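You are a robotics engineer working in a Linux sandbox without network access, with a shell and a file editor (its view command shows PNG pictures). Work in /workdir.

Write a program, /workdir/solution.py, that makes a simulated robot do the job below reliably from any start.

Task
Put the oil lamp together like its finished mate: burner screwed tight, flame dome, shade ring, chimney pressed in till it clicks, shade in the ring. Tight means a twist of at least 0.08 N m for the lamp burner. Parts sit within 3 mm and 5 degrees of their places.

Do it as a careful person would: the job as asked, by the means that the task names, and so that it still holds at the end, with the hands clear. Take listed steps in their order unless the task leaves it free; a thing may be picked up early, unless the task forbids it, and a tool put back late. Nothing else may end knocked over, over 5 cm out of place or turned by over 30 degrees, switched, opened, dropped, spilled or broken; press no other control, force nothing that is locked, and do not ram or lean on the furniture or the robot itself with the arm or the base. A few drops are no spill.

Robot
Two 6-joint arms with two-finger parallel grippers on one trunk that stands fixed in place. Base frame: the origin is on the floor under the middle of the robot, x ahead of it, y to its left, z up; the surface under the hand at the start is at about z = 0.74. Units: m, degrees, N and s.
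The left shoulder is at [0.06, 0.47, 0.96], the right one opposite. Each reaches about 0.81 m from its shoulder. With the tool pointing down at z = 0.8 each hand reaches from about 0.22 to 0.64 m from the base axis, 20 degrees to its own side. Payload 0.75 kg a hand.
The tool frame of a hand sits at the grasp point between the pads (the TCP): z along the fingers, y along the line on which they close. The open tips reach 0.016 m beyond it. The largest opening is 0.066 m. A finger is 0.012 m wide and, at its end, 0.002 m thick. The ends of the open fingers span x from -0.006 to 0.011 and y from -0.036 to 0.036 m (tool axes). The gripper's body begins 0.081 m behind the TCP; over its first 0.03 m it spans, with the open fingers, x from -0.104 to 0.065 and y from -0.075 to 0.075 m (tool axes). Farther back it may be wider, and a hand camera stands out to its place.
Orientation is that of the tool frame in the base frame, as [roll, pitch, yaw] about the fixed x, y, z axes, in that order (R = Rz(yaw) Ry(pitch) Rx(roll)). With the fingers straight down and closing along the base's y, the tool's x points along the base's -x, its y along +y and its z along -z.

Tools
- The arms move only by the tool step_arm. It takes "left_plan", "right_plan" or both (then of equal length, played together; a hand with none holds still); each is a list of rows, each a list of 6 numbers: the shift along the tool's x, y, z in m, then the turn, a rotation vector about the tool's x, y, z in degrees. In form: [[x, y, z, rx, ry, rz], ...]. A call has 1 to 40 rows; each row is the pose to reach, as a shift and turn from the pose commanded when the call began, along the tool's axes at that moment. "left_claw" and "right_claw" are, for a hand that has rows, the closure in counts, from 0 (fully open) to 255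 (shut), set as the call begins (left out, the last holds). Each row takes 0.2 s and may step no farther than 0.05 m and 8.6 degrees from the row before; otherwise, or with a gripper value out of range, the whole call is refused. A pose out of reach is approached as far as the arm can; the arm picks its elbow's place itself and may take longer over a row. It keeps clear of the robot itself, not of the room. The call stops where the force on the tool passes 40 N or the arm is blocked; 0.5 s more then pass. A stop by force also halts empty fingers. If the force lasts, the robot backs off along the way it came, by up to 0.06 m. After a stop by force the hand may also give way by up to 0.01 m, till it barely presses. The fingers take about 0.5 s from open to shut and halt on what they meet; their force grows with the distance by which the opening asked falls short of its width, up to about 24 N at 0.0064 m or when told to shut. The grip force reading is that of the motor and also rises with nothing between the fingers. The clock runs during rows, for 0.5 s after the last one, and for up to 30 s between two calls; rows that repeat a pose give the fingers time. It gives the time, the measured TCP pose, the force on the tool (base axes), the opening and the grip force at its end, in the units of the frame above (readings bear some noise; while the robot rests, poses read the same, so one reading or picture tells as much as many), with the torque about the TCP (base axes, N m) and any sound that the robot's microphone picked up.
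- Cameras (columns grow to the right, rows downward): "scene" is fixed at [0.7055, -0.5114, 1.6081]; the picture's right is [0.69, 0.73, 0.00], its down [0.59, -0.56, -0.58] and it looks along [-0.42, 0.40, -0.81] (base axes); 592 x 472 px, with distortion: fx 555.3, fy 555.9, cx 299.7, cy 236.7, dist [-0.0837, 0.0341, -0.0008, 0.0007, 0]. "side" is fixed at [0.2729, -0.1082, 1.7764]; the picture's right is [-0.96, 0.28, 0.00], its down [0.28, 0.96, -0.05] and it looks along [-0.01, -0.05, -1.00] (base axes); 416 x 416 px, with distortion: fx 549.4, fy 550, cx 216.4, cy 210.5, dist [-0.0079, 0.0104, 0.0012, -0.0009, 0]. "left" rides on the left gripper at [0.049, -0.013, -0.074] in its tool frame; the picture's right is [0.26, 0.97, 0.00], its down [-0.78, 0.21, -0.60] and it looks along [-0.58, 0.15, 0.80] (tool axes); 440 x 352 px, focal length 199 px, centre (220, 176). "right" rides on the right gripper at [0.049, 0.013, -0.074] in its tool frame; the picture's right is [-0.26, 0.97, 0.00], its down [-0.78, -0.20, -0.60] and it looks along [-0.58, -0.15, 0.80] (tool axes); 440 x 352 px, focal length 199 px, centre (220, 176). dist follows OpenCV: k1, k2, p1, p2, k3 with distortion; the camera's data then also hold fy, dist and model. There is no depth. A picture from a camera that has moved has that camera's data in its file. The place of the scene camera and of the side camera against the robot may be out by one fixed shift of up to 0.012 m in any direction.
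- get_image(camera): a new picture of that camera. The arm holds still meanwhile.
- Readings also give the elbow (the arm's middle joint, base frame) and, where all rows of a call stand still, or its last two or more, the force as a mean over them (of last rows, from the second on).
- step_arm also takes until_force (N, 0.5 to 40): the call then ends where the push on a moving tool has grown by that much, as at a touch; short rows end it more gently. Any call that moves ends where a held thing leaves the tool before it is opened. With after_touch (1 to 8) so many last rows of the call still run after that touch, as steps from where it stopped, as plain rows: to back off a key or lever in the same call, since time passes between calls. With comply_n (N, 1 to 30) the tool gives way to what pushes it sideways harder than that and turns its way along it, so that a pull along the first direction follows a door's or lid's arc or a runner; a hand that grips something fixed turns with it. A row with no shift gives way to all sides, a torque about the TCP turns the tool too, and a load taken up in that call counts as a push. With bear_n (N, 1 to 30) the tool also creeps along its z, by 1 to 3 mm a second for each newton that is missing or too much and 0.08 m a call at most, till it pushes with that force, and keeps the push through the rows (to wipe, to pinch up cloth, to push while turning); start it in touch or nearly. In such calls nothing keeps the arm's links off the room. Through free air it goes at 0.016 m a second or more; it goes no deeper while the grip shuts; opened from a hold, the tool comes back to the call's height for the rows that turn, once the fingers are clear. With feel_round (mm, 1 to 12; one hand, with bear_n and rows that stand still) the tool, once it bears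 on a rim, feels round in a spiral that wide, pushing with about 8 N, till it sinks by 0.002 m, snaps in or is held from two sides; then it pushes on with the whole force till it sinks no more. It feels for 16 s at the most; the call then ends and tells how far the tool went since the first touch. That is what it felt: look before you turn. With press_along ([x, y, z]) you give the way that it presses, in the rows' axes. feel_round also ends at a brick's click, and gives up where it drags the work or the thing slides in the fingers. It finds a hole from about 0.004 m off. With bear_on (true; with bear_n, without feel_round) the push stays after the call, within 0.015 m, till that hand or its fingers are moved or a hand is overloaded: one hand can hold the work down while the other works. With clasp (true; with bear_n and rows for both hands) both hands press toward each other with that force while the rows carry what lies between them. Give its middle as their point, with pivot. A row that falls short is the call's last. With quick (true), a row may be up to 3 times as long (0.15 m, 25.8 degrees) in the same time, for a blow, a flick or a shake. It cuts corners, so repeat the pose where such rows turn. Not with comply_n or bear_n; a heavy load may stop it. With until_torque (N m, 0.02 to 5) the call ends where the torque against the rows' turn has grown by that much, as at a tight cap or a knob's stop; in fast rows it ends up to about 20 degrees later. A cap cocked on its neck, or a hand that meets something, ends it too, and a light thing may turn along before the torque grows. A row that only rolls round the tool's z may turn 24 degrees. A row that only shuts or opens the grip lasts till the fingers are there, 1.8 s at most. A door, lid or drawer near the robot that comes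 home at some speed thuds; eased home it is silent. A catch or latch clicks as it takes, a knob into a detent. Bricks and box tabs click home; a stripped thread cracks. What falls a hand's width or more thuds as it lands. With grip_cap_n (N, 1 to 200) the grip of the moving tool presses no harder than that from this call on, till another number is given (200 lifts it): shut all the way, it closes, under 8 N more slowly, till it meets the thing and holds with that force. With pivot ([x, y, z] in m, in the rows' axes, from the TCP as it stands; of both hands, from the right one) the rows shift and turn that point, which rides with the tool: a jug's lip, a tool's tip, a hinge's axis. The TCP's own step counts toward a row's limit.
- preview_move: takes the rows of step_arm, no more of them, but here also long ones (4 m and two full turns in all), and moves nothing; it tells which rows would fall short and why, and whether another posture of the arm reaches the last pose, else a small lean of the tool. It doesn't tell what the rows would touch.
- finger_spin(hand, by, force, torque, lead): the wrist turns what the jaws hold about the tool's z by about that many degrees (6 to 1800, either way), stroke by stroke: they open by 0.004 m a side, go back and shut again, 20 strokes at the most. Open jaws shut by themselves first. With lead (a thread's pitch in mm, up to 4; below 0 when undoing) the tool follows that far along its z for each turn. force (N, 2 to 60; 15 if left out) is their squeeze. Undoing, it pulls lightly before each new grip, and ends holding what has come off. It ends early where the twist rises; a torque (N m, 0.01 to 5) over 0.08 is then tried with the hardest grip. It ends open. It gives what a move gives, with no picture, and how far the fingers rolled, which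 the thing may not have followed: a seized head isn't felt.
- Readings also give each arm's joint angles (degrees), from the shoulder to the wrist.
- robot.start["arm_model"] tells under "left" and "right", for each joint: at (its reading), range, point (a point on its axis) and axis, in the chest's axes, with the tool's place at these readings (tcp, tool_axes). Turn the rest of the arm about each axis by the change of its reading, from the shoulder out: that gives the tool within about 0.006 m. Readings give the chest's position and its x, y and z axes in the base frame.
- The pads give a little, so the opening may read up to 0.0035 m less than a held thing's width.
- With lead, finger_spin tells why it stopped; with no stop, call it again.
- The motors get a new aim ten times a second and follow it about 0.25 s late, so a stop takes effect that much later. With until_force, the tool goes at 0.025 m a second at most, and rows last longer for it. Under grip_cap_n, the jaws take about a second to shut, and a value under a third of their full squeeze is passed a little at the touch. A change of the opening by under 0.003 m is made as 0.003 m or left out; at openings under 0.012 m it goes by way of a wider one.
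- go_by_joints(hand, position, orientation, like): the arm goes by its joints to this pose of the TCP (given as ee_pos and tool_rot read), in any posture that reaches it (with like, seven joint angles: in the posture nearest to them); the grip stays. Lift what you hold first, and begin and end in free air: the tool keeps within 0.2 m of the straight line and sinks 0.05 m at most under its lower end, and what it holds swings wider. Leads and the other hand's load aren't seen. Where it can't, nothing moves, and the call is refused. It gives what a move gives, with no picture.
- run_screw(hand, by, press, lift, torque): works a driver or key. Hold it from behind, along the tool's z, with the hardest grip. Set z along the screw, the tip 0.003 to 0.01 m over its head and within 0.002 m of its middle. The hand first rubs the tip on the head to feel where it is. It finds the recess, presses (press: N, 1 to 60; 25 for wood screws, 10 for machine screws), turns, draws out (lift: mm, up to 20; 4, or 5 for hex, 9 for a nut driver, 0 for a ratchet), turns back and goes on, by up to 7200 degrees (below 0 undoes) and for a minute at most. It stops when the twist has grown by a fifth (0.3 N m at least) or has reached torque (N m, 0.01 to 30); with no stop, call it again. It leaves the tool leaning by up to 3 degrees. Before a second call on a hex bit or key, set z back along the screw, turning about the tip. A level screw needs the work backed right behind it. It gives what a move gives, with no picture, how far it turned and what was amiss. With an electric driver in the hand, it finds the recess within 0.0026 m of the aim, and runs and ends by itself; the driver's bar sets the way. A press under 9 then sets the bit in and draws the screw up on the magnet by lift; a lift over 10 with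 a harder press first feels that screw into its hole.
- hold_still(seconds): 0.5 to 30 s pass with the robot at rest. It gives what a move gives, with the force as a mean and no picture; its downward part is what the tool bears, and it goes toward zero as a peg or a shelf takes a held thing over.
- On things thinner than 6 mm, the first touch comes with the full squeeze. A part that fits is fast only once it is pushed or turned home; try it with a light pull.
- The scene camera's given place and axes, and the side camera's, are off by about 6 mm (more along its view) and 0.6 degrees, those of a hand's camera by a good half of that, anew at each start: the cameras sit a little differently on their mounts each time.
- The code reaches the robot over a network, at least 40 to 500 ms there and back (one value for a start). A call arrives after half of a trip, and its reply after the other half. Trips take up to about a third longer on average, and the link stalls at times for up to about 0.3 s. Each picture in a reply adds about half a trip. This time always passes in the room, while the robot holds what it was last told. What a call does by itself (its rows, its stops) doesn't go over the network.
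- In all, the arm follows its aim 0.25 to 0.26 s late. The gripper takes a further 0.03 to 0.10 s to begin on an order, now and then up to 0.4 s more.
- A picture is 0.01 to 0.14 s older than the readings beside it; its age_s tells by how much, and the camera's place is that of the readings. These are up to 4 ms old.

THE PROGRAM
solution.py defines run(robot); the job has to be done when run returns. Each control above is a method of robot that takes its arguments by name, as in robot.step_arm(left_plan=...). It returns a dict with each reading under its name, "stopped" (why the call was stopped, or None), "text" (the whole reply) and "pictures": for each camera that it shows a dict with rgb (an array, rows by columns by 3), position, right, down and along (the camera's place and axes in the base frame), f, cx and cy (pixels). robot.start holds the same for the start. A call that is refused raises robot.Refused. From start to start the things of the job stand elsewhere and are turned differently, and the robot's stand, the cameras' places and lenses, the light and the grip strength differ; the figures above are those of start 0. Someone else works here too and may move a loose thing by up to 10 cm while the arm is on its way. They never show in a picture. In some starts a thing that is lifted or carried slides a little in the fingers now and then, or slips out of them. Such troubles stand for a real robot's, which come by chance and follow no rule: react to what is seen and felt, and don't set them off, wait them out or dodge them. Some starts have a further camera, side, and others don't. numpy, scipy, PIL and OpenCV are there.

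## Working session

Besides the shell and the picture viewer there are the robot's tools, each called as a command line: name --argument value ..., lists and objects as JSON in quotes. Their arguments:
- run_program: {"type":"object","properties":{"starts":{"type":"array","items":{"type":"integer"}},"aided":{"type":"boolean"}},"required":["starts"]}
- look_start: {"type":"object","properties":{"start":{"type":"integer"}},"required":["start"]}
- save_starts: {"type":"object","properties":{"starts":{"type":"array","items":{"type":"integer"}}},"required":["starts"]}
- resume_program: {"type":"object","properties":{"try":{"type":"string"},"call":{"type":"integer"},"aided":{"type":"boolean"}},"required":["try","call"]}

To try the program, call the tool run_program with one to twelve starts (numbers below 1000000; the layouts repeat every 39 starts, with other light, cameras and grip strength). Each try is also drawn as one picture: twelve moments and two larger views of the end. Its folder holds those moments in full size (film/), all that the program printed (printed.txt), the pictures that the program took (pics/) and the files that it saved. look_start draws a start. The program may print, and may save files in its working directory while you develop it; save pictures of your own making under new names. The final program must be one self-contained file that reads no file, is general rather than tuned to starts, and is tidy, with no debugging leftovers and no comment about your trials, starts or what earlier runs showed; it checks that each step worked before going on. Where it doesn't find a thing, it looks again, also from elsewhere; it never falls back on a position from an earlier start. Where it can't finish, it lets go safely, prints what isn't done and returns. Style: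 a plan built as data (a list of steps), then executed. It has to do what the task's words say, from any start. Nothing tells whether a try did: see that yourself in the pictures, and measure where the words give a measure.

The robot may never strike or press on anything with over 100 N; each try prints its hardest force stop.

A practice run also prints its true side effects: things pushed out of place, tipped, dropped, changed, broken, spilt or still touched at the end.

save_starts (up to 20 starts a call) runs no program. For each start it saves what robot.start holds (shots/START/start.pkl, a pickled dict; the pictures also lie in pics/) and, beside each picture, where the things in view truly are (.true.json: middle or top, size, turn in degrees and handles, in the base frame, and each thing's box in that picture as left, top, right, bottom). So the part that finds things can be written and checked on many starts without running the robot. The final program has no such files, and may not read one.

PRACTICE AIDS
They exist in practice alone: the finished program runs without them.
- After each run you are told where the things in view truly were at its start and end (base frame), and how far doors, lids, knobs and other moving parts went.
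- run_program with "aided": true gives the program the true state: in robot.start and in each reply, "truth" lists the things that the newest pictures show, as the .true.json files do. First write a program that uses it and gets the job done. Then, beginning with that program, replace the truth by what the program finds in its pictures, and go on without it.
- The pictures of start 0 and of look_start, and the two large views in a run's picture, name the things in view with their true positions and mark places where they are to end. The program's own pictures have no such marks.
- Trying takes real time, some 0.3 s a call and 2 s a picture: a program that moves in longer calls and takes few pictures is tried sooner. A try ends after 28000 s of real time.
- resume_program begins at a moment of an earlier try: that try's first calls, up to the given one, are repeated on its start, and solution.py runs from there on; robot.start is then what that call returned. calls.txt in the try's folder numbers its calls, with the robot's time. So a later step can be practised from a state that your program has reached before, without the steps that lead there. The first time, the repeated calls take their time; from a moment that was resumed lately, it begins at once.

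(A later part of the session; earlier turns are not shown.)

```bash
cd /workdir; cat src/s1_base.py src/s2_vision.py
```

```text
"""Puts an oil lamp together: burner, flame dome, shade ring, chimney and shade.

The parts are solids of revolution whose outlines are fitted in the pictures. One Kalman filter
holds their poses together with the errors of the arms and cameras, so that every picture also
calibrates the robot. PLAN, at the end of the file, lists the steps; run() works through it.
Lengths are in m and angles in degrees, but for twists (rad) and the drawn profiles (mm).
"""
import copy
import itertools
from contextlib import suppress
from dataclasses import dataclass, replace

import cv2
import numpy as np
from scipy.spatial.transform import Rotation

TABLE = 0.74
HANDS = ('left', 'right')
X, Y, Z = np.eye(3)
norm = np.linalg.norm


# ---------------------------------------------------------------- geometry

def unit(v):
    return v / np.maximum(norm(v, axis=-1, keepdims=True), 1e-12)


def ramp(x, low, high):
    return np.clip((x - low) / (high - low), 0, 1)


def spin(axis, degrees):
    return cv2.Rodrigues(axis * np.radians(degrees))[0]


def angle(a, b):
    return np.degrees(np.arccos(np.clip(unit(a) @ unit(b), -1, 1)))


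def pose(place=(0, 0, 0), axes=None):
    frame = np.eye(4)
    frame[:3, 3] = place
    if axes is not None:
        frame[:3, :3] = axes
    return frame


def inverse(frame):
    return pose(-frame[:3, 3] @ frame[:3, :3], frame[:3, :3].T)


def carry(frame, points):
    return np.asarray(points) @ frame[:3, :3].T + frame[:3, 3]


def shifted(frame, by):
    return pose(frame[:3, 3] + by, frame[:3, :3])


def nudged(frame, twist):
    """The frame shifted by twist[:3] and turned about its own origin by twist[3:]."""
    return pose(frame[:3, 3] + twist[:3], cv2.Rodrigues(twist[3:])[0] @ frame[:3, :3])


def change(a, b):
    """The twist that nudges frame a onto frame b."""
    turn = Rotation.from_matrix(b[:3, :3] @ a[:3, :3].T).as_rotvec()
    return np.concatenate([b[:3, 3] - a[:3, 3], turn])


def spread(mm, degrees):
    """The covariance of a twist with these standard deviations."""
    sigma = np.concatenate([np.ones(3) * mm / 1000, np.ones(3) * np.radians(degrees)])
    return np.diag(sigma ** 2)


# ---------------------------------------------------------------- the arms' build

SHOULDER = {'left': np.array([0.06, 0.47, 0.96]), 'right': np.array([0.06, -0.47, 0.96])}
MIRROR = {'left': -1, 'right': 1}
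UPPER_ARM, FOREARM, WRIST_TO_TCP = np.array([0.05955, 0, 0.3]), 0.3, 0.1997
JOINT_LOW = np.array([-40, -95, 16, -165, -100, -168])
JOINT_HIGH = np.array([125, 66, 172, 165, 121, 168])
OPEN = 0.066
FINGERTIP = np.array([0.004, 0, 0.016])
# Cuts through a finger: z, least x, most x, outer face (mm from the pad).
FINGER = np.array([[16, -0.8, 8.8, 2.7], [-20, -13.4, 16.3, 17.5], [-45, -20, 23, 29],
                   [-75, -20, 23, 28]]) / 1000


def chain(hand, q):
    """The elbow, the wrist and the tool's frame at joint angles q."""
    side = MIRROR[hand]
    axes = spin(Z, side * q[0]) @ spin(Y, q[1])
    elbow = SHOULDER[hand] + axes @ UPPER_ARM
    axes = axes @ spin(Y, q[2] - 90)
    wrist = elbow + axes[:, 0] * FOREARM
    axes = axes @ spin(X, side * q[3]) @ spin(Y, q[4]) @ spin(X, side * q[5]) @ spin(Y, 90)
    return elbow, wrist, pose(wrist + axes[:, 2] * WRIST_TO_TCP, axes)


def forward(hand, q):
    return chain(hand, q)[2]


def postures(hand, tool):
    """The joint angles, for both ways of the wrist, that put the tool at this frame."""
    side, upper = MIRROR[hand], norm(UPPER_ARM)
    wrist = tool[:3, 3] - tool[:3, 2] * WRIST_TO_TCP - SHOULDER[hand]
    far = norm(wrist)
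    if not 0.05 < far < upper + FOREARM:
        return []
    swing, rise, crook, lean, bend = np.degrees([
        np.arctan2(wrist[1], wrist[0]), np.arcsin(wrist[2] / far),
        np.arctan2(UPPER_ARM[0], UPPER_ARM[2]),
        np.arccos((upper ** 2 + far ** 2 - FOREARM ** 2) / (2 * upper * far)),
        np.arccos((upper ** 2 + FOREARM ** 2 - far ** 2) / (2 * upper * FOREARM))])
    q2, q3 = 90 - rise - lean - crook, 180 - bend + crook
    m = (spin(Z, swing) @ spin(Y, q2 + q3 - 90)).T @ tool[:3, :3] @ spin(Y, -90)
    found = []
    for way in (1, -1):
        q4, q5, q6 = np.degrees([np.arctan2(way * m[1, 0], -way * m[2, 0]),
                                 way * np.arccos(np.clip(m[0, 0], -1, 1)),
                                 np.arctan2(way * m[0, 1], way * m[0, 2])])
        found.append(np.array([side * swing, q2, q3, side * q4, q5, side * q6]))
    return found


def posture_near(hand, tool, near):
    found = [near + (q - near + 180) % 360 - 180 for q in postures(hand, tool)]
    return min(found, key=lambda q: norm(q - near), default=None)


def leeway(q):
    """How many degrees a posture keeps from the joints' ends and from a straight wrist."""
    return min((q - JOINT_LOW).min(), (JOINT_HIGH - q).min(), abs(q[4]) - 14)


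def box_points(x, y, z, step=0.016):
    ticks = [np.linspace(a, b, int((b - a) / step) + 2) for a, b in (x, y, z)]
    points = np.stack(np.meshgrid(*ticks), -1).reshape(-1, 3)
    return points[((points == points.min(0)) | (points == points.max(0))).any(1)]


GRIPPER_BOXES = [((-0.03, 0.035), (-0.075, 0.075), (-0.125, -0.078)),
                 ((0.03, 0.085), (-0.036, 0.036), (-0.125, -0.06)),
                 ((-0.104, -0.03), (-0.03, 0.03), (-0.135, -0.085)),
                 ((-0.036, 0.036), (-0.036, 0.036), (-0.235, -0.125))]
GRIPPER = np.vstack([box_points(*box) for box in GRIPPER_BOXES])


def finger_cuts(gap, heights):
    """The corners of both fingers at these heights along the tool: [finger, cut, corner, xyz]."""
    low, high, outer = (np.interp(-heights, -FINGER[:, 0], FINGER[:, k]) for k in (1, 2, 3))
    corners = np.stack([np.stack([x, gap / 2 + y * outer, heights], -1)
                        for x in (low, high) for y in (0, 1)], 1)
    return np.stack([corners, corners * [1, -1, 1]])


# ---------------------------------------------------------------- shapes

class Shape:
    """A solid of revolution, drawn as closed loops of (radius, height) in mm, anticlockwise."""
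    CELL = 0.0001

    def __init__(self, colour, *loops):
        loops = [np.array(loop) / 1000 for loop in loops]
        self.colour = colour
        self.start = np.vstack(loops)
        self.run = np.vstack([np.roll(loop, -1, 0) - loop for loop in loops])
        before = np.vstack([loop - np.roll(loop, 1, 0) for loop in loops])
        self.normal, self.normal_before = (unit(d[:, ::-1] * [1, -1]) for d in (self.run, before))
        self.radius, self.height = self.start.max(0)
        self.middle = Z * self.height / 2
        self.size = np.hypot(self.radius, self.height / 2)
        solid = np.zeros((int(self.height / self.CELL) + 6, int(self.radius / self.CELL) + 5), np.uint8)
        for loop in loops:
            cv2.fillPoly(solid, [np.round(loop / self.CELL + [0, 2]).astype(np.int32)], 1)
        self.solid = cv2.erode(solid, np.ones((3, 3), np.uint8)) > 0
        heights = np.linspace(0, self.height, int(self.height / 0.003) + 2)
        rows = solid[np.round(heights / self.CELL + 2).astype(int)]
        self.skin = np.column_stack([(rows * np.arange(rows.shape[1])).max(1) * self.CELL, heights])

    def points(self):
        """Points spread over the outside."""
        turn = np.radians(np.arange(0, 360, 30))
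        r, z = self.skin[np.linspace(0, len(self.skin) - 1, 7).astype(int)].T[..., None]
        return np.stack([r * np.cos(turn), r * np.sin(turn), z + 0 * turn], -1).reshape(-1, 3)

    def distance(self, points):
        """How far points keep from the outside; below zero within it."""
        r = np.hypot(points[:, 0], points[:, 1])[:, None] - self.skin[:, 0]
        z = np.maximum(abs(points[:, 2:] - self.skin[:, 1]) - 0.0015, 0)
        return np.where(z > 0, np.hypot(np.maximum(r, 0), z), r).min(1)

    def blocks(self, starts, ways, length):
        """Which of these rays pass through the solid within their length."""
        nearest = ((self.middle - starts) * ways).sum(1)
        half = np.sqrt(np.maximum(self.size ** 2 + nearest ** 2 - ((self.middle - starts) ** 2).sum(1), 0))
        first, last = np.maximum(nearest - half, 0.0002), np.minimum(nearest + half, length)
        blocked = last > first
        t = first[blocked, None] + (last - first)[blocked, None] * np.linspace(0, 1, 90) ** 1.5
        at = starts[blocked, None] + ways[blocked, None] * t[..., None]
        row = np.clip(at[..., 2] / self.CELL + 2.5, 0, self.solid.shape[0] - 1).astype(int)
        column = np.minimum(np.hypot(at[..., 0], at[..., 1]) / self.CELL + 0.5, self.solid.shape[1] - 1)
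        blocked[blocked] = self.solid[row, column.astype(int)].any(1)
        return blocked

    def edges(self, eye, step):
        """Edge points that can be seen from the eye, with their tangents and outward ways."""
        off, facing = np.hypot(eye[0], eye[1]), np.arctan2(eye[1], eye[0])
        r, z = self.start.T
        a, b = self.normal_before, self.normal

        count = np.where(r > 0, 2 * np.pi * r / step + 6, 0).astype(int)
        i = np.repeat(np.arange(len(r)), count)
        turn = 2 * np.pi * (np.arange(len(i)) - (np.cumsum(count) - count)[i] + i % 2 / 2) / count[i]
        front_a, front_b = (n[i, 0] * (off * np.cos(turn) - r[i]) + n[i, 1] * (eye[2] - z[i]) > 0
                            for n in (a, b))
        convex, sharp = a[:, 0] * b[:, 1] > a[:, 1] * b[:, 0], (a * b).sum(1) < 0.6
        keep = (front_a != front_b) & convex[i] | front_a & front_b & sharp[i]
        i, turn = i[keep], turn[keep]
        circles = np.column_stack([turn, self.start[i], np.tile([0, 1, 0], (len(i), 1)), unit(a + b)[i]])

        grazing = (b[:, 0] * r - b[:, 1] * (eye[2] - z)) / np.maximum(b[:, 0] * off, 1e-9)
        count = np.where((b[:, 0] > 1e-6) & (abs(grazing) < 1), norm(self.run, axis=1) / step + 0.8, 0)
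        count = count.astype(int)
        i = np.repeat(np.arange(len(r)), count)
        along = (np.arange(len(i)) - (np.cumsum(count) - count)[i] + 0.5) / count[i]
        sides = [np.column_stack([way * np.arccos(grazing[i]), self.start[i] + self.run[i] * along[:, None],
                                  np.insert(unit(self.run)[i], 1, 0, axis=1), b[i]]) for way in (1, -1)]

        rows = np.vstack([circles] + sides)
        cos, sin = np.cos(rows[:, 0] + facing), np.sin(rows[:, 0] + facing)
        points, tangents, outward = (
            np.column_stack([out * cos - side * sin, out * sin + side * cos, up])
            for out, side, up in ((rows[:, 1], 0, rows[:, 2]), rows[:, 3:6].T, (rows[:, 6], 0, rows[:, 7])))
        seen = ~self.blocks(points + outward * 0.0001, unit(eye - points), np.inf)
        return points[seen], tangents[seen], outward[seen]


SHAPES = {
    'font': Shape('blue', [(0, 0), (39.8, 0), (39.8, 4.4), (26.2, 9), (16.4, 15.4), (13, 22.6), (12.7, 27.9),
                           (13.9, 33.7), (22.9, 40.6), (34, 46.9), (39.4, 52.1), (41.1, 61), (39.9, 67.9),
                           (32.3, 75.2), (24.1, 82.6), (15.3, 85.8), (14.3, 95.9), (11, 96), (10.8, 87),
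                           (0, 87)]),
    'burner': Shape('brass', [(0, 0), (10.9, 0), (10.8, 6), (13.7, 6), (19.9, 11.5), (20, 15.4), (24, 15.6),
                              (24, 16.3), (20.5, 16.3), (20.5, 24.4), (6.1, 24.4), (6, 38), (4.7, 40), (0, 40)]),
    'dome': Shape('brass', [(11.1, 0), (12.4, 0), (12.4, 18.4), (11.2, 22.4), (7, 27), (6, 27), (10, 22),
                            (11.1, 18)]),
    'ring': Shape('brass', [(40.9, 0), (49.3, 0), (49.9, 8.8), (48.5, 9), (47.4, 1.7), (40.9, 1.2)],
                  [(21, 0), (25.1, 0), (25.2, 7), (21, 7.2)]),
    'chimney': Shape('glass', [(15.5, 0), (17, 0), (17, 15), (21.5, 33), (21.5, 43), (17.5, 58), (13.5, 75),
                               (12.5, 108), (11, 108), (12, 75), (20, 43), (20, 33), (15.5, 15)]),
    'shade': Shape('pink', [(42.9, 0), (46.2, 0), (45.9, 8.1), (49.2, 12), (49.8, 18.3), (47.7, 28.5),
                            (44.1, 38.2), (36.7, 48), (30.5, 55.6), (25.3, 58.7), (24.8, 69.1), (21.6, 69.1),
                            (21.5, 58.5), (33, 48), (44, 25)]),
}
COLLAR = 0.086


# ---------------------------------------------------------------- pictures

def sample(image, uv):
    uv = uv.astype(np.float32)
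    return cv2.remap(image, uv[..., 0], uv[..., 1], cv2.INTER_LINEAR, borderMode=cv2.BORDER_CONSTANT)


def disc(radius):
    return cv2.getStructuringElement(cv2.MORPH_ELLIPSE, (2 * radius + 1, 2 * radius + 1))


@dataclass
class Outline:
    """A shape's edge points in the room and in a picture; rim marks those against the background."""
    points: np.ndarray
    uv: np.ndarray
    normal: np.ndarray
    rim: np.ndarray
    share: float


@dataclass
class Fit:
    """A fitted frame, what the picture says of a twist from it, and how well it agrees."""
    frame: np.ndarray
    information: np.ndarray
    pull: np.ndarray
    quality: float
    share: float


class View:
    """One picture with its lens, its place and the parts of it that the robot leaves free."""

    def __init__(self, camera, picture, frame):
        self.camera, self.frame = camera, frame
        self.image = picture['rgb'].astype(np.float32)
        self.focal = np.array([picture['f'], picture.get('fy', picture['f'])])
        self.centre = np.array([picture['cx'], picture['cy']]) - 0.5
        self.bend = np.array(picture.get('dist', np.zeros(5)), float)
        self.free = np.ones(self.image.shape[:2], np.float32)
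        self.colours = {}

    def lens(self, local):
        depth = np.maximum(local[..., 2], 0.004)
        x, y = local[..., 0] / depth, local[..., 1] / depth
        if self.bend.any():
            k1, k2, p1, p2, k3 = self.bend
            r = np.minimum(x * x + y * y, 1)
            gain = 1 + r * (k1 + r * (k2 + r * k3))
            x, y = (x * gain + 2 * p1 * x * y + p2 * (r + 2 * x * x),
                    y * gain + 2 * p2 * x * y + p1 * (r + 2 * y * y))
        return np.stack([x, y], -1) * self.focal + self.centre

    def project(self, points):
        return self.lens(carry(inverse(self.frame), points))

    def depth(self, points):
        return (points - self.frame[:3, 3]) @ self.frame[:3, 2]

    def scale(self, points):
        """Pixels to the metre at these points."""
        return self.focal[0] / np.maximum(self.depth(points), 0.02)

    def shows(self, points):
        return (sample(self.free, self.project(points)[None])[0] > 0.99) & (self.depth(points) > 0.02)

    def cover(self, solids, margin):
        """Takes convex solids, each given by its corners, out of the free part."""
        mask = np.zeros(self.free.shape, np.uint8)
        for corners in solids:
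            if self.depth(corners).max() > 0.01:
                uv = np.clip(self.project(corners), -4000, 4000)
                cv2.fillConvexPoly(mask, cv2.convexHull(np.round(uv).astype(np.int32)), 1)
        self.free[cv2.dilate(mask, disc(margin)) > 0] = 0

    def sort_colours(self, grey):
        """Maps how much each pixel looks like each material; returns the table's tint and lightness."""
        logs = np.log(cv2.GaussianBlur(self.image, (0, 0), 0.8) + 4)
        tint = np.dstack([logs[..., 0] - logs[..., 1], logs[..., 1] - logs[..., 2], logs.mean(2)])
        spots = table_grid(0.015, (0.22, 0.68), (-0.5, 0.2))
        spots = spots[self.shows(spots)]
        if len(spots) > 250 or grey is None:
            seen = sample(tint, self.project(spots)[None])[0] if len(spots) > 50 else tint.reshape(-1, 3)
            plain = (abs(seen[:, 0]) < 0.15) & (abs(seen[:, 1] - 0.06) < 0.17)
            grey = np.median(seen[plain] if plain.any() else seen, 0)
        red, yellow, light = np.moveaxis(tint - grey.astype(np.float32), -1, 0)
        soft = cv2.GaussianBlur(red, (0, 0), 1.0)
        self.colours = {
            'blue': ramp(-red - yellow, 0.14, 0.38),
            'brass': ramp(yellow, 0.2, 0.55) * ramp(red, 0.55, 0.42) * ramp(red, -0.05, 0.05),
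            'pink': ramp(red, 0.07, 0.17) * ramp(yellow, 0.22, 0.14) * ramp(light, -1.0, -0.6),
            'glass': ramp(-soft, 0.012, 0.055) * ramp(-red - yellow, 0.25, 0.12) * ramp(light, -0.55, -0.25)
            * ramp(-soft, 0.24, 0.16),
            'table': ramp(np.hypot(soft, yellow / 2), 0.06, 0.035) * ramp(abs(light + 0.1), 0.6, 0.45)}
        return grey

    def outline(self, shape, frame, screens=(), spacing=3.0):
        """The shape's edges that neither the robot nor one of the screens (shape, frame) hides."""
        eye = self.frame[:3, 3]
        local_eye = carry(inverse(frame), eye)
        step = max(spacing * norm(local_eye - shape.middle) / self.focal[0], shape.size / 25)
        local, tangents, outward = shape.edges(local_eye, step)
        beside = local + unit(np.cross(tangents, local - local_eye)) * np.sign(
            (np.cross(tangents, local - local_eye) * outward).sum(1))[:, None] * shape.size * 0.04
        rim = ~shape.blocks(np.tile(local_eye, (len(local), 1)), unit(beside - local_eye), np.inf)
        if shape.colour == 'blue':
            rim &= local[:, 2] < COLLAR
        points = carry(frame, local)
        keep = self.shows(points) if len(points) else np.zeros(0, bool)
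        for screen, at in screens:
            starts, goal = carry(inverse(at), points[keep]), carry(inverse(at), eye)
            keep[keep] = ~screen.blocks(starts, unit(goal - starts), norm(goal - starts, axis=1))
        uv = self.project(points[keep])
        along = unit(self.project(carry(frame, local + tangents * 1e-4)[keep]) - uv)
        normal = along[:, ::-1] * [1, -1]
        normal *= np.sign(((self.project(carry(frame, beside)[keep]) - uv) * normal).sum(1))[:, None]
        return Outline(points[keep], uv, normal, rim[keep], rim[keep].sum() / max(rim.sum(), 1))

    def seek(self, uv, normal, reach, image=None):
        """The offset and strength of the edge near each point: any edge, or a fall in the given image."""
        t = np.arange(-reach - 1, reach + 1.01, 0.5)
        line = uv[:, None] + normal[:, None] * t[:, None]
        across = (normal[:, ::-1] * [-1, 1])[:, None]
        values = sum(sample(self.image if image is None else image, line + across * k) for k in (-1, 0, 1)) / 3
        slope = values[:, :-2] - values[:, 2:]
        if image is None:
            light = slope.mean(-1)
            slope = np.sqrt(light ** 2 + 4 * ((slope - light[..., None]) ** 2).sum(-1))
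        slope = np.maximum(slope, 0) * (sample(self.free, line)[:, 1:-1] > 0.99)
        before, here, after, t = slope[:, :-2], slope[:, 1:-1], slope[:, 2:], t[2:-2]
        peaks = here * ((here >= before) & (here > after) & (before > 0) & (after > 0))
        at = np.arange(len(uv)), (peaks * np.exp(-0.6 * (t / reach) ** 2)).argmax(1)
        curve = np.minimum(before[at] - 2 * here[at] + after[at], -1e-6)
        return t[at[1]] + 0.5 * np.clip(0.5 * (before[at] - after[at]) / curve, -1, 1), peaks[at]

    def slopes(self, points, normal, origin):
        """How far each edge point moves along its normal for a twist about the origin."""
        uv = self.project(points)
        push = np.column_stack([((self.project(points + axis * 1e-5) - uv) * normal).sum(1) / 1e-5
                                for axis in np.eye(3)])
        return np.hstack([push, np.cross(points - origin, push)])

    def match(self, shape, frame, reach, screens=()):
        """Slides the outline over its colour's map; returns the best score and its shift in pixels."""
        line = self.outline(shape, frame, screens, 4.0)
        if line.rim.sum() < 10:
            return 0.0, np.zeros(2)
        pick = np.flatnonzero(line.rim)[::max(1, line.rim.sum() // 70)]
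        size = shape.size * self.scale(carry(frame, shape.middle))
        depth = max(1.5, size * 0.04) if shape is SHAPES['ring'] else max(2.3, size * 0.08)
        ticks = np.linspace(-reach, reach, 2 * int(min(reach / depth * 1.2, 22)) + 3)
        shifts = np.stack(np.meshgrid(ticks, ticks), -1).reshape(-1, 2)
        inside, outside = (line.uv[pick] + way * depth * line.normal[pick] + shifts[:, None] for way in (-1, 1))
        free = sample(self.free, inside) * sample(self.free, outside)
        colour = self.colours[shape.colour]
        score = ((sample(colour, inside) - sample(colour, outside)) * free).sum(1)
        score /= np.maximum(free.sum(1), len(pick) * min(0.55 / line.share, 1.6))
        best = (score - 0.03 * (norm(shifts, axis=1) / reach) ** 2).argmax()
        return score[best], shifts[best]

    def fit(self, shape, frame, expected, prior, screens=(), reaches=(3, 2, 1.5)):
        """Pulls the shape onto the picture's edges, from frame on, under a prior about expected."""
        stiffness = np.linalg.inv(prior)
        for reach in reaches:
            line = self.outline(shape, frame, screens)
            if line.rim.sum() < 10:
                return None
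            by_colour = reach > 3
            offset, strength = self.seek(line.uv, line.normal, reach,
                                         self.colours[shape.colour] if by_colour else None)
            weight = ramp(strength, 0.04, 0.15) * line.rim if by_colour else ramp(strength, 2, 8)
            weight = weight * np.where(line.rim, 1, 0.5) * 8 / reach ** 2
            offset += 0 if by_colour else 0.15 * line.rim
            slopes = self.slopes(line.points, line.normal, frame[:3, 3])
            twist, back = np.zeros(6), change(frame, expected)
            for width, power in ((0.6, 1), (0.4, 1), (0.35, 2), (0.35, 2), (0.35, 2)):
                trust = weight / (1 + ((offset - slopes @ twist) / (reach * width)) ** 2) ** power
                information = slopes.T @ (slopes * trust[:, None])
                twist = np.linalg.solve(information + stiffness, slopes.T @ (trust * offset) + stiffness @ back)
            frame = nudged(frame, twist)
        miss = offset - slopes @ twist
        on_edge = (ramp(abs(miss), 1.2, 0.7) * ramp(strength, 1.5, 4))[line.rim].mean()
        inset = max(1.5, 0.03 * shape.size * self.scale(frame[:3, 3]))
        coloured = sample(self.colours[shape.colour], (line.uv - inset * line.normal)[None])[0][line.rim].mean()
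        return Fit(frame, information, slopes.T @ (trust * miss), on_edge * ramp(coloured, 0.1, 0.45), line.share)


def table_grid(step, x=(0.14, 0.84), y=(-0.66, 0.44)):
    return np.stack(np.meshgrid(np.arange(*x, step), np.arange(*y, step), [TABLE]), -1).reshape(-1, 3)
```

```bash
cd /workdir; cat src/s3_world.py
```

```text
# ---------------------------------------------------------------- what is known of the room

SEAT = {'burner': 0.0895, 'dome': 0.1141, 'ring': 0.1082, 'chimney': 0.1141, 'shade': 0.1095}
# The ways a part can rest on the table: the lean of its axis and the height of its origin.
RESTS = {'font': [(0, 0)], 'burner': [(0, 0)], 'dome': [(0, 0)], 'ring': [(0, 0)], 'shade': [(0, 0)],
         'chimney': [(97, 0.0266), (0, 0)], 'mate': [(0, 0)]}
# The ring's spokes and the stem of the burner's wheel: how many, from and to what radius, at what height,
# and how far the prongs that may hide them stand above the part's shape.
RODS = {'ring': (3, 0.029, 0.038, 0.002, 0), 'burner': (1, 0.028, 0.034, 0.011, 0.016)}
MATE_PARTS = {'mate shade': 'shade', 'mate chimney': 'chimney'}
JOINT_DOUBT = np.array([1.3, 0.5, 0.5, 2.5, 1.2, 2.5])
JOINT_DRIFT = np.array([0.3, 0.15, 0.15, 0.25, 0.2, 0.25])
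ON_TABLE = spread([25, 25, 0.15], [0.1, 0.1, 20])
NUDGE = spread([5, 5, 0], [0, 0, 5])
ON_SEAT = spread(0.4, 0.5)


def camera_mount(hand):
    side = MIRROR[hand]
    axes = np.array([[-0.2559 * side, 0.9667, 0], [-0.7758, -0.2054 * side, -0.5966],
                     [-0.5768, -0.1527 * side, 0.8025]]).T
    return pose([0.0488, 0.013 * side, -0.0739], Rotation.from_matrix(axes).as_matrix())


MOUNT = {hand: camera_mount(hand) for hand in HANDS}


def resting(shape, rest, spot, heading=0.0):
    """The frame of a shape that rests on the table with its middle above the spot."""
    axes = spin(Z, heading) @ spin(Y, rest[0])
    middle = axes @ shape.middle
    return pose([spot[0] - middle[0], spot[1] - middle[1], TABLE + rest[1]], axes)


def heading_of(way):
    return np.degrees(np.arctan2(way[1], way[0]))


@dataclass
class Body:
    """A thing, placed in its parent's frame: the table's (None), a hand's or another thing's."""
    shape: Shape
    parent: str
    base: np.ndarray


class World:
    """The Kalman filter over the things' poses and the errors of the arms and the cameras."""

    def __init__(self):
        doubts = {camera: spread(7, 0.6) for camera in ('scene', 'side')}
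        for hand in HANDS:
            doubts[hand, 'joints'] = np.diag(np.radians(JOINT_DOUBT) ** 2)
            doubts[hand, 'drift'] = np.diag(np.radians(JOINT_DRIFT) ** 2)
            doubts[hand, 'mount'] = spread(3.2, 0.3)
        doubts.update({name: spread(1, 1) for name in [*RESTS, *MATE_PARTS]})
        self.slot = {key: slice(6 * i, 6 * i + 6) for i, key in enumerate(doubts)}
        self.state, self.doubt = np.zeros(6 * len(doubts)), np.zeros((6 * len(doubts),) * 2)
        for key, block in doubts.items():
            self.reset(key, block)
        self.bodies, self.lost, self.fixed, self.grey = {}, set(), {}, {}
        self.joints, self.gap, self.drift_at = {}, {}, {}
        self.finger_fits, self.turn_known = dict.fromkeys(HANDS, 0), set()

    def reset(self, key, block):
        slot = self.slot[key]
        self.state[slot], self.doubt[slot], self.doubt[:, slot] = 0, 0, 0
        self.doubt[slot, slot] = block

    def loosen(self, key, block):
        self.doubt[self.slot[key], self.slot[key]] += block

    def put(self, name, parent, base, doubt):
        self.bodies[name] = Body(SHAPES[MATE_PARTS.get(name, name.replace('mate', 'font'))], parent, base)
        self.reset(name, doubt)
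        self.lost.discard(name)

    def lay(self, name, frame, doubt):
        """Enters a thing as resting on the table, as near to this frame as it can."""
        shape = SHAPES[name.replace('mate', 'font')]
        rest = min(RESTS[name], key=lambda rest: abs(rest[0] - angle(frame[:3, 2], Z)))
        heading = heading_of(frame[:3, 2] if rest[0] % 180 else frame[:3, 0])
        self.put(name, None, resting(shape, rest, carry(frame, shape.middle), heading), doubt)

    def mount(self, name):
        """Enters a held part as left on the lamp, which may have been drawn along under it."""
        part, font = self.within(name, 'font'), self.bodies['font']
        aside = part[:3, 3] * [1, 1, 0]
        self.bodies['font'] = replace(font, base=shifted(font.base, font.base[:3, :3] @ aside))
        self.loosen('font', NUDGE / 2)
        self.put(name, 'font', shifted(part, -aside), spread(2, 2.5))

    def known(self):
        """The things whose place is known."""
        return [name for name, body in self.bodies.items() if not {name, body.parent} & self.lost]

    def supposing(self, seated=(), gone=()):
        """A copy of the world with some parts on the lamp and some things out of the way."""
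        world = copy.copy(self)
        world.bodies, world.lost = dict(self.bodies), self.lost | set(gone)
        world.state, world.doubt = self.state.copy(), self.doubt.copy()
        for name in seated:
            world.put(name, 'font', pose(Z * SEAT[name]), ON_SEAT)
        return world

    def obstacles(self, *but):
        """The things that stand about, but for these and what sits on them: (shape, inverse frame)."""
        return [(self.bodies[name].shape, inverse(self.frame(name))) for name in self.known()
                if not {name, self.bodies[name].parent} & {*but, *HANDS}]

    def tilt(self, name):
        return angle(self.frame(name)[:3, 2], Z)

    def offsets(self, hand, q, state=None):
        """What must be added to the read joint angles q to get the true ones."""
        state = self.state if state is None else state
        kept = np.exp(-norm(q - self.drift_at.get(hand, q)) / 70)
        return np.degrees(state[self.slot[hand, 'joints']] + kept * state[self.slot[hand, 'drift']])

    def posture(self, hand, state=None):
        return self.joints[hand] + self.offsets(hand, self.joints[hand], state)

    def frame(self, name, state=None):
        """The true frame of a thing or of a hand's tool."""
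        state = self.state if state is None else state
        if name in HANDS:
            return forward(name, self.posture(name, state))
        body = self.bodies[name]
        local = nudged(body.base, state[self.slot[name]])
        return self.frame(body.parent, state) @ local if body.parent else local

    def eye(self, camera, state=None):
        state = self.state if state is None else state
        if camera in HANDS:
            return self.frame(camera, state) @ nudged(MOUNT[camera], state[self.slot[camera, 'mount']])
        return nudged(self.fixed[camera], state[self.slot[camera]])

    def middle(self, name):
        return carry(self.frame(name), self.bodies[name].shape.middle)

    def within(self, name, other):
        return inverse(self.frame(other)) @ self.frame(name)

    def keys(self, name):
        """The slots on which a thing's or a tool's frame depends."""
        if name in HANDS:
            return [(name, 'joints'), (name, 'drift')]
        return [name] + self.keys(self.bodies[name].parent) if name else []

    def sighting(self, camera, name, state, frame=None):
        """A thing's frame, or a given one, in a camera's frame, and its slopes against the state."""
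        def local(at):
            return inverse(self.eye(camera, at)) @ (self.frame(name, at) if name else frame)

        keys = self.keys(camera) + [(camera, 'mount')] if camera in HANDS else [camera]
        here, slopes = local(state), np.zeros((6, len(state)))
        for key in set(keys + self.keys(name)):
            for i in range(len(state))[self.slot[key]]:
                moved = state.copy()
                moved[i] += 1e-5
                slopes[:, i] = change(here, local(moved)) / 1e-5
        return here, slopes

    def expectation(self, view, name, frame=None):
        """How unsure it is where a thing, or a given frame, lies against a view (base axes)."""
        slopes = np.kron(np.eye(2), view.frame[:3, :3]) @ self.sighting(view.camera, name, self.state, frame)[1]
        return slopes @ self.doubt @ slopes.T

    def absorb(self, view, name, fit, floor, gate=np.inf):
        """Updates the filter with a fit, unless it is too much of a surprise."""
        turn = np.kron(np.eye(2), view.frame[:3, :3])
        floor, information = turn.T @ floor @ turn, turn.T @ fit.information @ turn
        damping = np.linalg.inv(np.eye(6) + information @ floor)
        information, pull = damping @ information, damping @ turn.T @ fit.pull
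        seen, state = inverse(view.frame) @ fit.frame, self.state
        for _ in range(3):
            here, slopes = self.sighting(view.camera, name, state)
            expected = slopes @ self.doubt @ slopes.T
            mix = np.linalg.inv(np.eye(6) + information @ expected)
            force = mix @ (information @ (change(here, seen) + slopes @ (state - self.state)) + pull)
            state, before = self.state + self.doubt @ slopes.T @ force, state
            if abs(state - before).max() < 0.004:
                break
        self.surprise = force @ (expected + floor) @ force
        if self.surprise > gate:
            return False
        doubt = self.doubt - self.doubt @ slopes.T @ mix @ information @ slopes @ self.doubt
        self.state, self.doubt = state, (doubt + doubt.T) / 2
        view.frame = self.eye(view.camera)
        return True

    def view(self, camera, picture):
        """Makes a picture ready for use: its place, what the robot hides in it and its colours."""
        for hand in HANDS:
            kept = np.exp(-norm(self.joints[hand] - self.drift_at.get(hand, self.joints[hand])) / 70)
            slot, self.drift_at[hand] = self.slot[hand, 'drift'], self.joints[hand]
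            self.state[slot] *= kept
            self.doubt[slot] *= kept
            self.doubt[:, slot] *= kept
            self.loosen((hand, 'drift'), np.diag(np.radians(JOINT_DRIFT) ** 2) * (1 - kept ** 2))
        if camera not in HANDS:
            axes = np.column_stack([picture[key] for key in ('right', 'down', 'along')])
            self.fixed.setdefault(camera, pose(picture['position'], Rotation.from_matrix(axes).as_matrix()))
        view = View(camera, picture, self.eye(camera))
        if camera in HANDS and self.finger_fits[camera] < 2 and self.gap[camera] > OPEN - 0.002:
            self.finger_fits[camera] += self.fit_fingers(view)
        for hand in HANDS:
            elbow, wrist, tool = chain(hand, self.posture(hand))
            cuts = carry(tool, finger_cuts(self.gap[hand], FINGER[:, 0]))
            solids = [finger[k:k + 2].reshape(-1, 3) for finger in cuts for k in range(len(FINGER) - 1)]
            if hand != camera:
                ball = unit(box_points((-1, 1), (-1, 1), (-1, 1), 1.1)) * 0.04
                solids += [carry(tool, list(itertools.product(*box))) for box in GRIPPER_BOXES]
                solids += [np.vstack([a + ball, b + ball]) for a, b in ((SHOULDER[hand], elbow), (elbow, wrist))]
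            view.cover(solids, 3)
        self.grey[camera] = view.sort_colours(self.grey.get(camera))
        return view

    def fit_fingers(self, view):
        """Finds the place of a hand's camera on its mount from the edges of its open fingers."""
        cuts = finger_cuts(OPEN, FINGER[:2, 0])
        cuts[:, 1, 0, 1] += [0.0034, -0.0034]
        points, tangents, inner = [], [], []
        for (tip, back) in cuts:
            for a, b, count in ((tip[0], back[0], 24), (tip[0], tip[2], 4), (tip[3], back[3], 24)):
                points += list(np.linspace(a, b, count + 2)[1:-1])
                tangents += [b - a] * count
                inner += [0.8 * tip.mean(0) + 0.2 * back.mean(0)] * count
        points, tangents, inner = np.array(points), np.array(tangents), np.array(inner)
        tool = expected = self.frame(view.camera)
        uv = view.project(carry(tool, points))
        normal = unit(view.project(carry(tool, points + tangents * 0.01)) - uv)[:, ::-1] * [1, -1]
        normal *= np.sign(((uv - view.project(carry(tool, inner))) * normal).sum(1))[:, None]
        dark = -np.log(cv2.GaussianBlur(view.image.mean(2), (0, 0), 0.6) + 10)
        shifts = np.array(list(itertools.product(np.linspace(-0.0105, 0.0105, 15), repeat=3)))
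        uv = view.project(carry(tool, points) + shifts[:, None])
        score = np.clip(sample(dark, uv - 3 * normal) - sample(dark, uv + 3 * normal), -0.25, 0.25).mean(1)
        tool = shifted(tool, shifts[score.argmax()])
        stiffness = np.linalg.inv(spread(6, 0.3))
        for reach in (6, 4, 3, 2):
            at = carry(tool, points)
            offset, strength = view.seek(view.project(at), normal, reach, dark)
            slopes, twist = view.slopes(at, normal, tool[:3, 3]), np.zeros(6)
            for _ in range(4):
                miss = offset - slopes @ twist
                trust = ramp(strength, 0.03, 0.12) / (1 + (miss / (0.3 * reach)) ** 2) * 4 / reach ** 2
                information = slopes.T @ (slopes * trust[:, None])
                twist = np.linalg.solve(information + stiffness,
                                        slopes.T @ (trust * offset) + stiffness @ change(tool, expected))
            tool = nudged(tool, twist)
        fit = Fit(tool, information, slopes.T @ (trust * miss), np.mean((abs(miss) < 0.8) & (strength > 0.03)), 1)
        return fit.quality > 0.7 and self.absorb(view, view.camera, fit, spread(0.6, 0.3), 40)

    def screens(self, *but):
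        return [(self.bodies[name].shape, self.frame(name)) for name in self.known()
                if name not in but and self.bodies[name].shape.colour != 'glass']

    @staticmethod
    def locate(view, shape, expected, doubt, screens):
        """Fits a shape near where it is expected, by colour first if that is unsure by some pixels."""
        middle = carry(expected, shape.middle)
        uv, scale = view.project(middle), view.scale(middle)
        slopes = view.slopes(np.array([middle, middle]), np.eye(2), expected[:3, 3])
        blur = slopes @ doubt @ slopes.T
        reach, start, reaches = 3 * np.sqrt(np.linalg.eigvalsh(blur)[-1]), expected, (3, 2, 1.5)
        if reach > 4:
            for reach in (reach, reach / 4) if reach > 25 else (reach,):
                shift = view.match(shape, start, min(reach, 70), screens)[1]
                shift += view.project(carry(start, shape.middle)) - uv
                start = nudged(expected, doubt @ slopes.T @ np.linalg.solve(blur, shift))
            reaches = [r for r in (12, 8, 5, 4) if r <= max(4, 0.2 * shape.size * scale)] + [3, 2, 1.5]
        return view.fit(shape, start, expected, 2 * doubt + spread(0.4, 0.5), screens, reaches)

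    def track(self, view, name):
        """Updates the filter from a thing in a view: True if seen, False if missed, None if out of sight."""
        shape, frame, screens = self.bodies[name].shape, self.frame(name), self.screens(name)
        middle = carry(frame, shape.middle)
        if view.depth(middle) < 0.03 or abs(view.project(middle) - view.centre).max() > 380:
            return None
        share = view.outline(shape, frame, screens, 6).share
        if share < 0.15:
            return None
        ray, blur = middle - view.frame[:3, 3], 0.25 / (shape.size * view.scale(middle))
        floor = spread(0.25 + norm(ray), 0.3 + np.degrees(blur) * 2)
        floor[:3, :3] += np.outer(ray, ray) * blur ** 2
        doubt, parent = self.doubt.copy(), self.bodies[name].parent
        # Failing that, it may have been nudged on the table or have slid in the fingers.
        for slack in [0] + ([] if share < 0.45 else [spread(3, 6)] if parent in HANDS else [] if parent else [NUDGE]):
            self.loosen(name, slack)
            self.last_fit = fit = self.locate(view, shape, frame, self.expectation(view, name), screens)
            if fit and fit.quality > (0.65 if np.any(slack) else 0.5) and self.absorb(view, name, fit, floor, 22):
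                return True
        self.doubt = doubt
        return False if share > 0.45 else None

    def observe(self, view):
        """Tracks everything in a view, the largest first, and tells what was seen and what was missed."""
        def rank(name):
            shape = self.bodies[name].shape
            return shape.size * view.scale(self.middle(name)) * (0.3 if shape.colour == 'glass' else 1)

        names = sorted(set(self.known()) - {'mate chimney'}, key=rank, reverse=True)
        return {name: self.track(view, name) for name in names}

    def suspects(self, view, name):
        """The frames at which a view seems to show a thing resting on the table."""
        shape, rise = (SHAPES['shade'], SEAT['shade']) if name == 'mate' else (SHAPES[name], 0)
        screens, found = self.screens(name), []
        spots = table_grid(0.04)
        middles = spots + Z * (rise + min(shape.height / 2, shape.radius))
        size = shape.size * view.scale(middles)
        total = cv2.integral(view.colours[shape.colour] * view.free)
        half = (0.6 * size + 0.02 * view.scale(middles))[:, None]
        (u0, v0), (u1, v1) = (np.clip(view.project(middles) + way * half, 0, view.free.shape[::-1]).astype(int).T
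                              for way in (-1, 1))
        mass = (total[v1, u1] - total[v0, u1] - total[v1, u0] + total[v0, u0]) / size ** 2
        for spot in spots[(mass > 0.3) & (view.depth(middles) > 0.06)]:
            for rest in RESTS[name]:
                for heading in range(0, 360, 24) if rest[0] % 180 else [0]:
                    frame = shifted(resting(shape, rest, spot, heading), Z * rise)
                    middle = carry(frame, shape.middle)
                    score, shift = view.match(shape, frame, 0.024 * view.scale(middle))
                    if score > 0.25:
                        slopes = view.slopes(np.array([middle, middle]), np.eye(2), middle)[:, :2]
                        found.append((score, shifted(frame, [*np.linalg.solve(slopes, shift), 0])))
        suspects, taken = [], []
        for _, frame in sorted(found, key=lambda entry: -entry[0]):
            middle = carry(frame, shape.middle)
            if (len(taken) < 8 and not self.clashes(name, frame)
                    and not any(norm(middle - at) < 0.02 and axis @ frame[:3, 2] > 0.7 for at, axis in taken)):
                taken.append((middle, frame[:3, 2]))
                fit = self.locate(view, shape, frame, spread([4, 4, 0.5], [0.3, 0.3, 8]), screens)
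                if fit and fit.quality > 0.2:
                    rest = min(RESTS[name], key=lambda r: abs(r[0] - angle(frame[:3, 2], Z)))
                    suspects.append(resting(shape, rest, carry(fit.frame, shape.middle), heading_of(fit.frame[:3, 2])))
        return suspects

    def clashes(self, name, frame):
        """Whether a thing at this frame would stand where another one is."""
        points = carry(frame, SHAPES['shade' if name == 'mate' else name].points())
        return any((self.bodies[other].shape.distance(carry(inverse(self.frame(other)), points)) < 0).mean() > 0.2
                   for other in self.known() if other != name)

    def evidence(self, view, name, frame):
        """How strongly a view speaks for (above zero) or against a thing at this frame."""
        pieces = [(SHAPES.get(name), frame, self.screens(name))]
        if name == 'mate':
            top = (SHAPES['shade'], shifted(frame, Z * SEAT['shade']))
            pieces = [(*top, []), (SHAPES['font'], frame, [top])]
        total = 0
        for shape, at, screens in pieces:
            share = view.outline(shape, at, screens, 6).share if view.depth(at[:3, 3]) > 0.04 else 0
            if share > 0.25:
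                doubt = spread([6, 6, 1], [0.3, 0.3, 4]) + self.expectation(view, None, at)
                fit = self.locate(view, shape, at, doubt, screens)
                score = view.match(shape, fit.frame, 1, screens)[0] if fit else 0
                support = (score * (0.6 + 0.4 * fit.quality) if fit else 0) - 0.3
                total += support * share * (1 if support > 0 else 3 if name == 'mate' else 1.5)
        return total

    def search(self, name, views):
        """Looks for a thing all over the table in these views and enters it if it is found."""
        options = [(sum(self.evidence(view, name, frame) for view in views), frame)
                   for view in views for frame in self.suspects(view, name)]
        self.options = options
        support, frame = max(options, key=lambda option: option[0], default=(0, None))
        if support < 0.1:
            return False
        self.put(name, None, frame, ON_TABLE / 4)
        self.turn_known.discard(name)
        if name == 'mate':
            for part, kind in MATE_PARTS.items():
                self.put(part, name, pose(Z * SEAT[kind]), spread(0.5, 0.3))
        for view in views:
            view.frame = self.eye(view.camera)
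            self.track(view, 'mate shade' if name == 'mate' else name)
        return True

    def search_lamp(self, name, views):
        """Looks for a part that has come down on the lamp, straight or askew, and enters it if it is found."""
        shape, font, screens, options = SHAPES[name], self.frame('font'), self.screens(name), []
        leans = [np.eye(3)] + [spin(spin(Z, turn) @ X, 14) for turn in range(0, 360, 60)]
        for view in views:
            for rise, axes in itertools.product((0.002, 0.009, 0.016), leans):
                start = font @ pose(Z * (SEAT[name] + rise), axes)
                fit = self.locate(view, shape, start, spread(3, 6), screens) if view.shows(start[None, :3, 3]) else None
                if fit and fit.share > 0.35 and norm(change(start, fit.frame)[:3]) < 0.012:
                    options.append((fit.quality * ramp(view.match(shape, fit.frame, 1, screens)[0], -0.2, 0.2),
                                    inverse(font) @ fit.frame))
        self.options = options
        quality, frame = max(options, key=lambda option: option[0], default=(0, None))
        if quality < 0.65:
            return False
        self.put(name, 'font', frame, spread(2, 4))
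        self.turn_known.discard(name)
        for view in views:
            self.track(view, name)
        return True

    def find_turn(self, view, name):
        """Turns a part's frame so that its x runs along one of its rods: where one shows, or else is hidden."""
        count, inner, outer, height, prongs = RODS[name]
        turns, body, frame = np.arange(0, 360, 3), self.bodies[name], self.frame(name)
        points = np.array([spin(Z, turn) @ [r, 0, height] for turn in turns for r in np.linspace(inner, outer, 6)])
        rays, clear = unit(carry(inverse(frame), view.frame[:3, 3]) - points), view.shows(carry(frame, points))
        for rise in (0, prongs / 2, prongs):
            clear &= ~body.shape.blocks(points - Z * rise, rays, np.inf)
        brass = sample(view.colours['brass'], view.project(carry(frame, points))[None])[0]
        brass = np.where(clear, brass, 0.15).reshape(count, -1, 6).mean((0, 2))
        self.spoke_score = score = sum(np.roll(brass, k) * 0.5 ** abs(k) for k in range(-15, 16)) / 3
        self.bodies[name] = replace(body, base=body.base @ pose(axes=spin(Z, turns[score.argmax()])))
        self.turn_known.add(name)

    def find_in_hand(self, view, name, pivot):
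        """Looks for a held part that has turned between the pads, about a point in the tool's frame."""
        shape, hand, options = SHAPES[name], self.bodies[name].parent, []
        tool, held, screens = self.frame(hand), self.within(name, hand), self.screens(name)
        for turn in range(-48, 49, 6):
            start = tool @ pose(pivot, spin(Y, turn)) @ shifted(held, -pivot)
            fit = self.locate(view, shape, start, spread(1.2, 1.5), screens)
            if fit and fit.share > 0.25:
                score = fit.quality + view.match(shape, fit.frame, 1, screens)[0]
                options.append((score - abs(turn) / 400, inverse(tool) @ fit.frame))
        self.options = options
        score, frame = max(options, key=lambda option: option[0], default=(0, None))
        if score > 0.7:
            self.put(name, hand, frame, spread(1.5, 2))
        return score > 0.7 and self.track(view, name)
```

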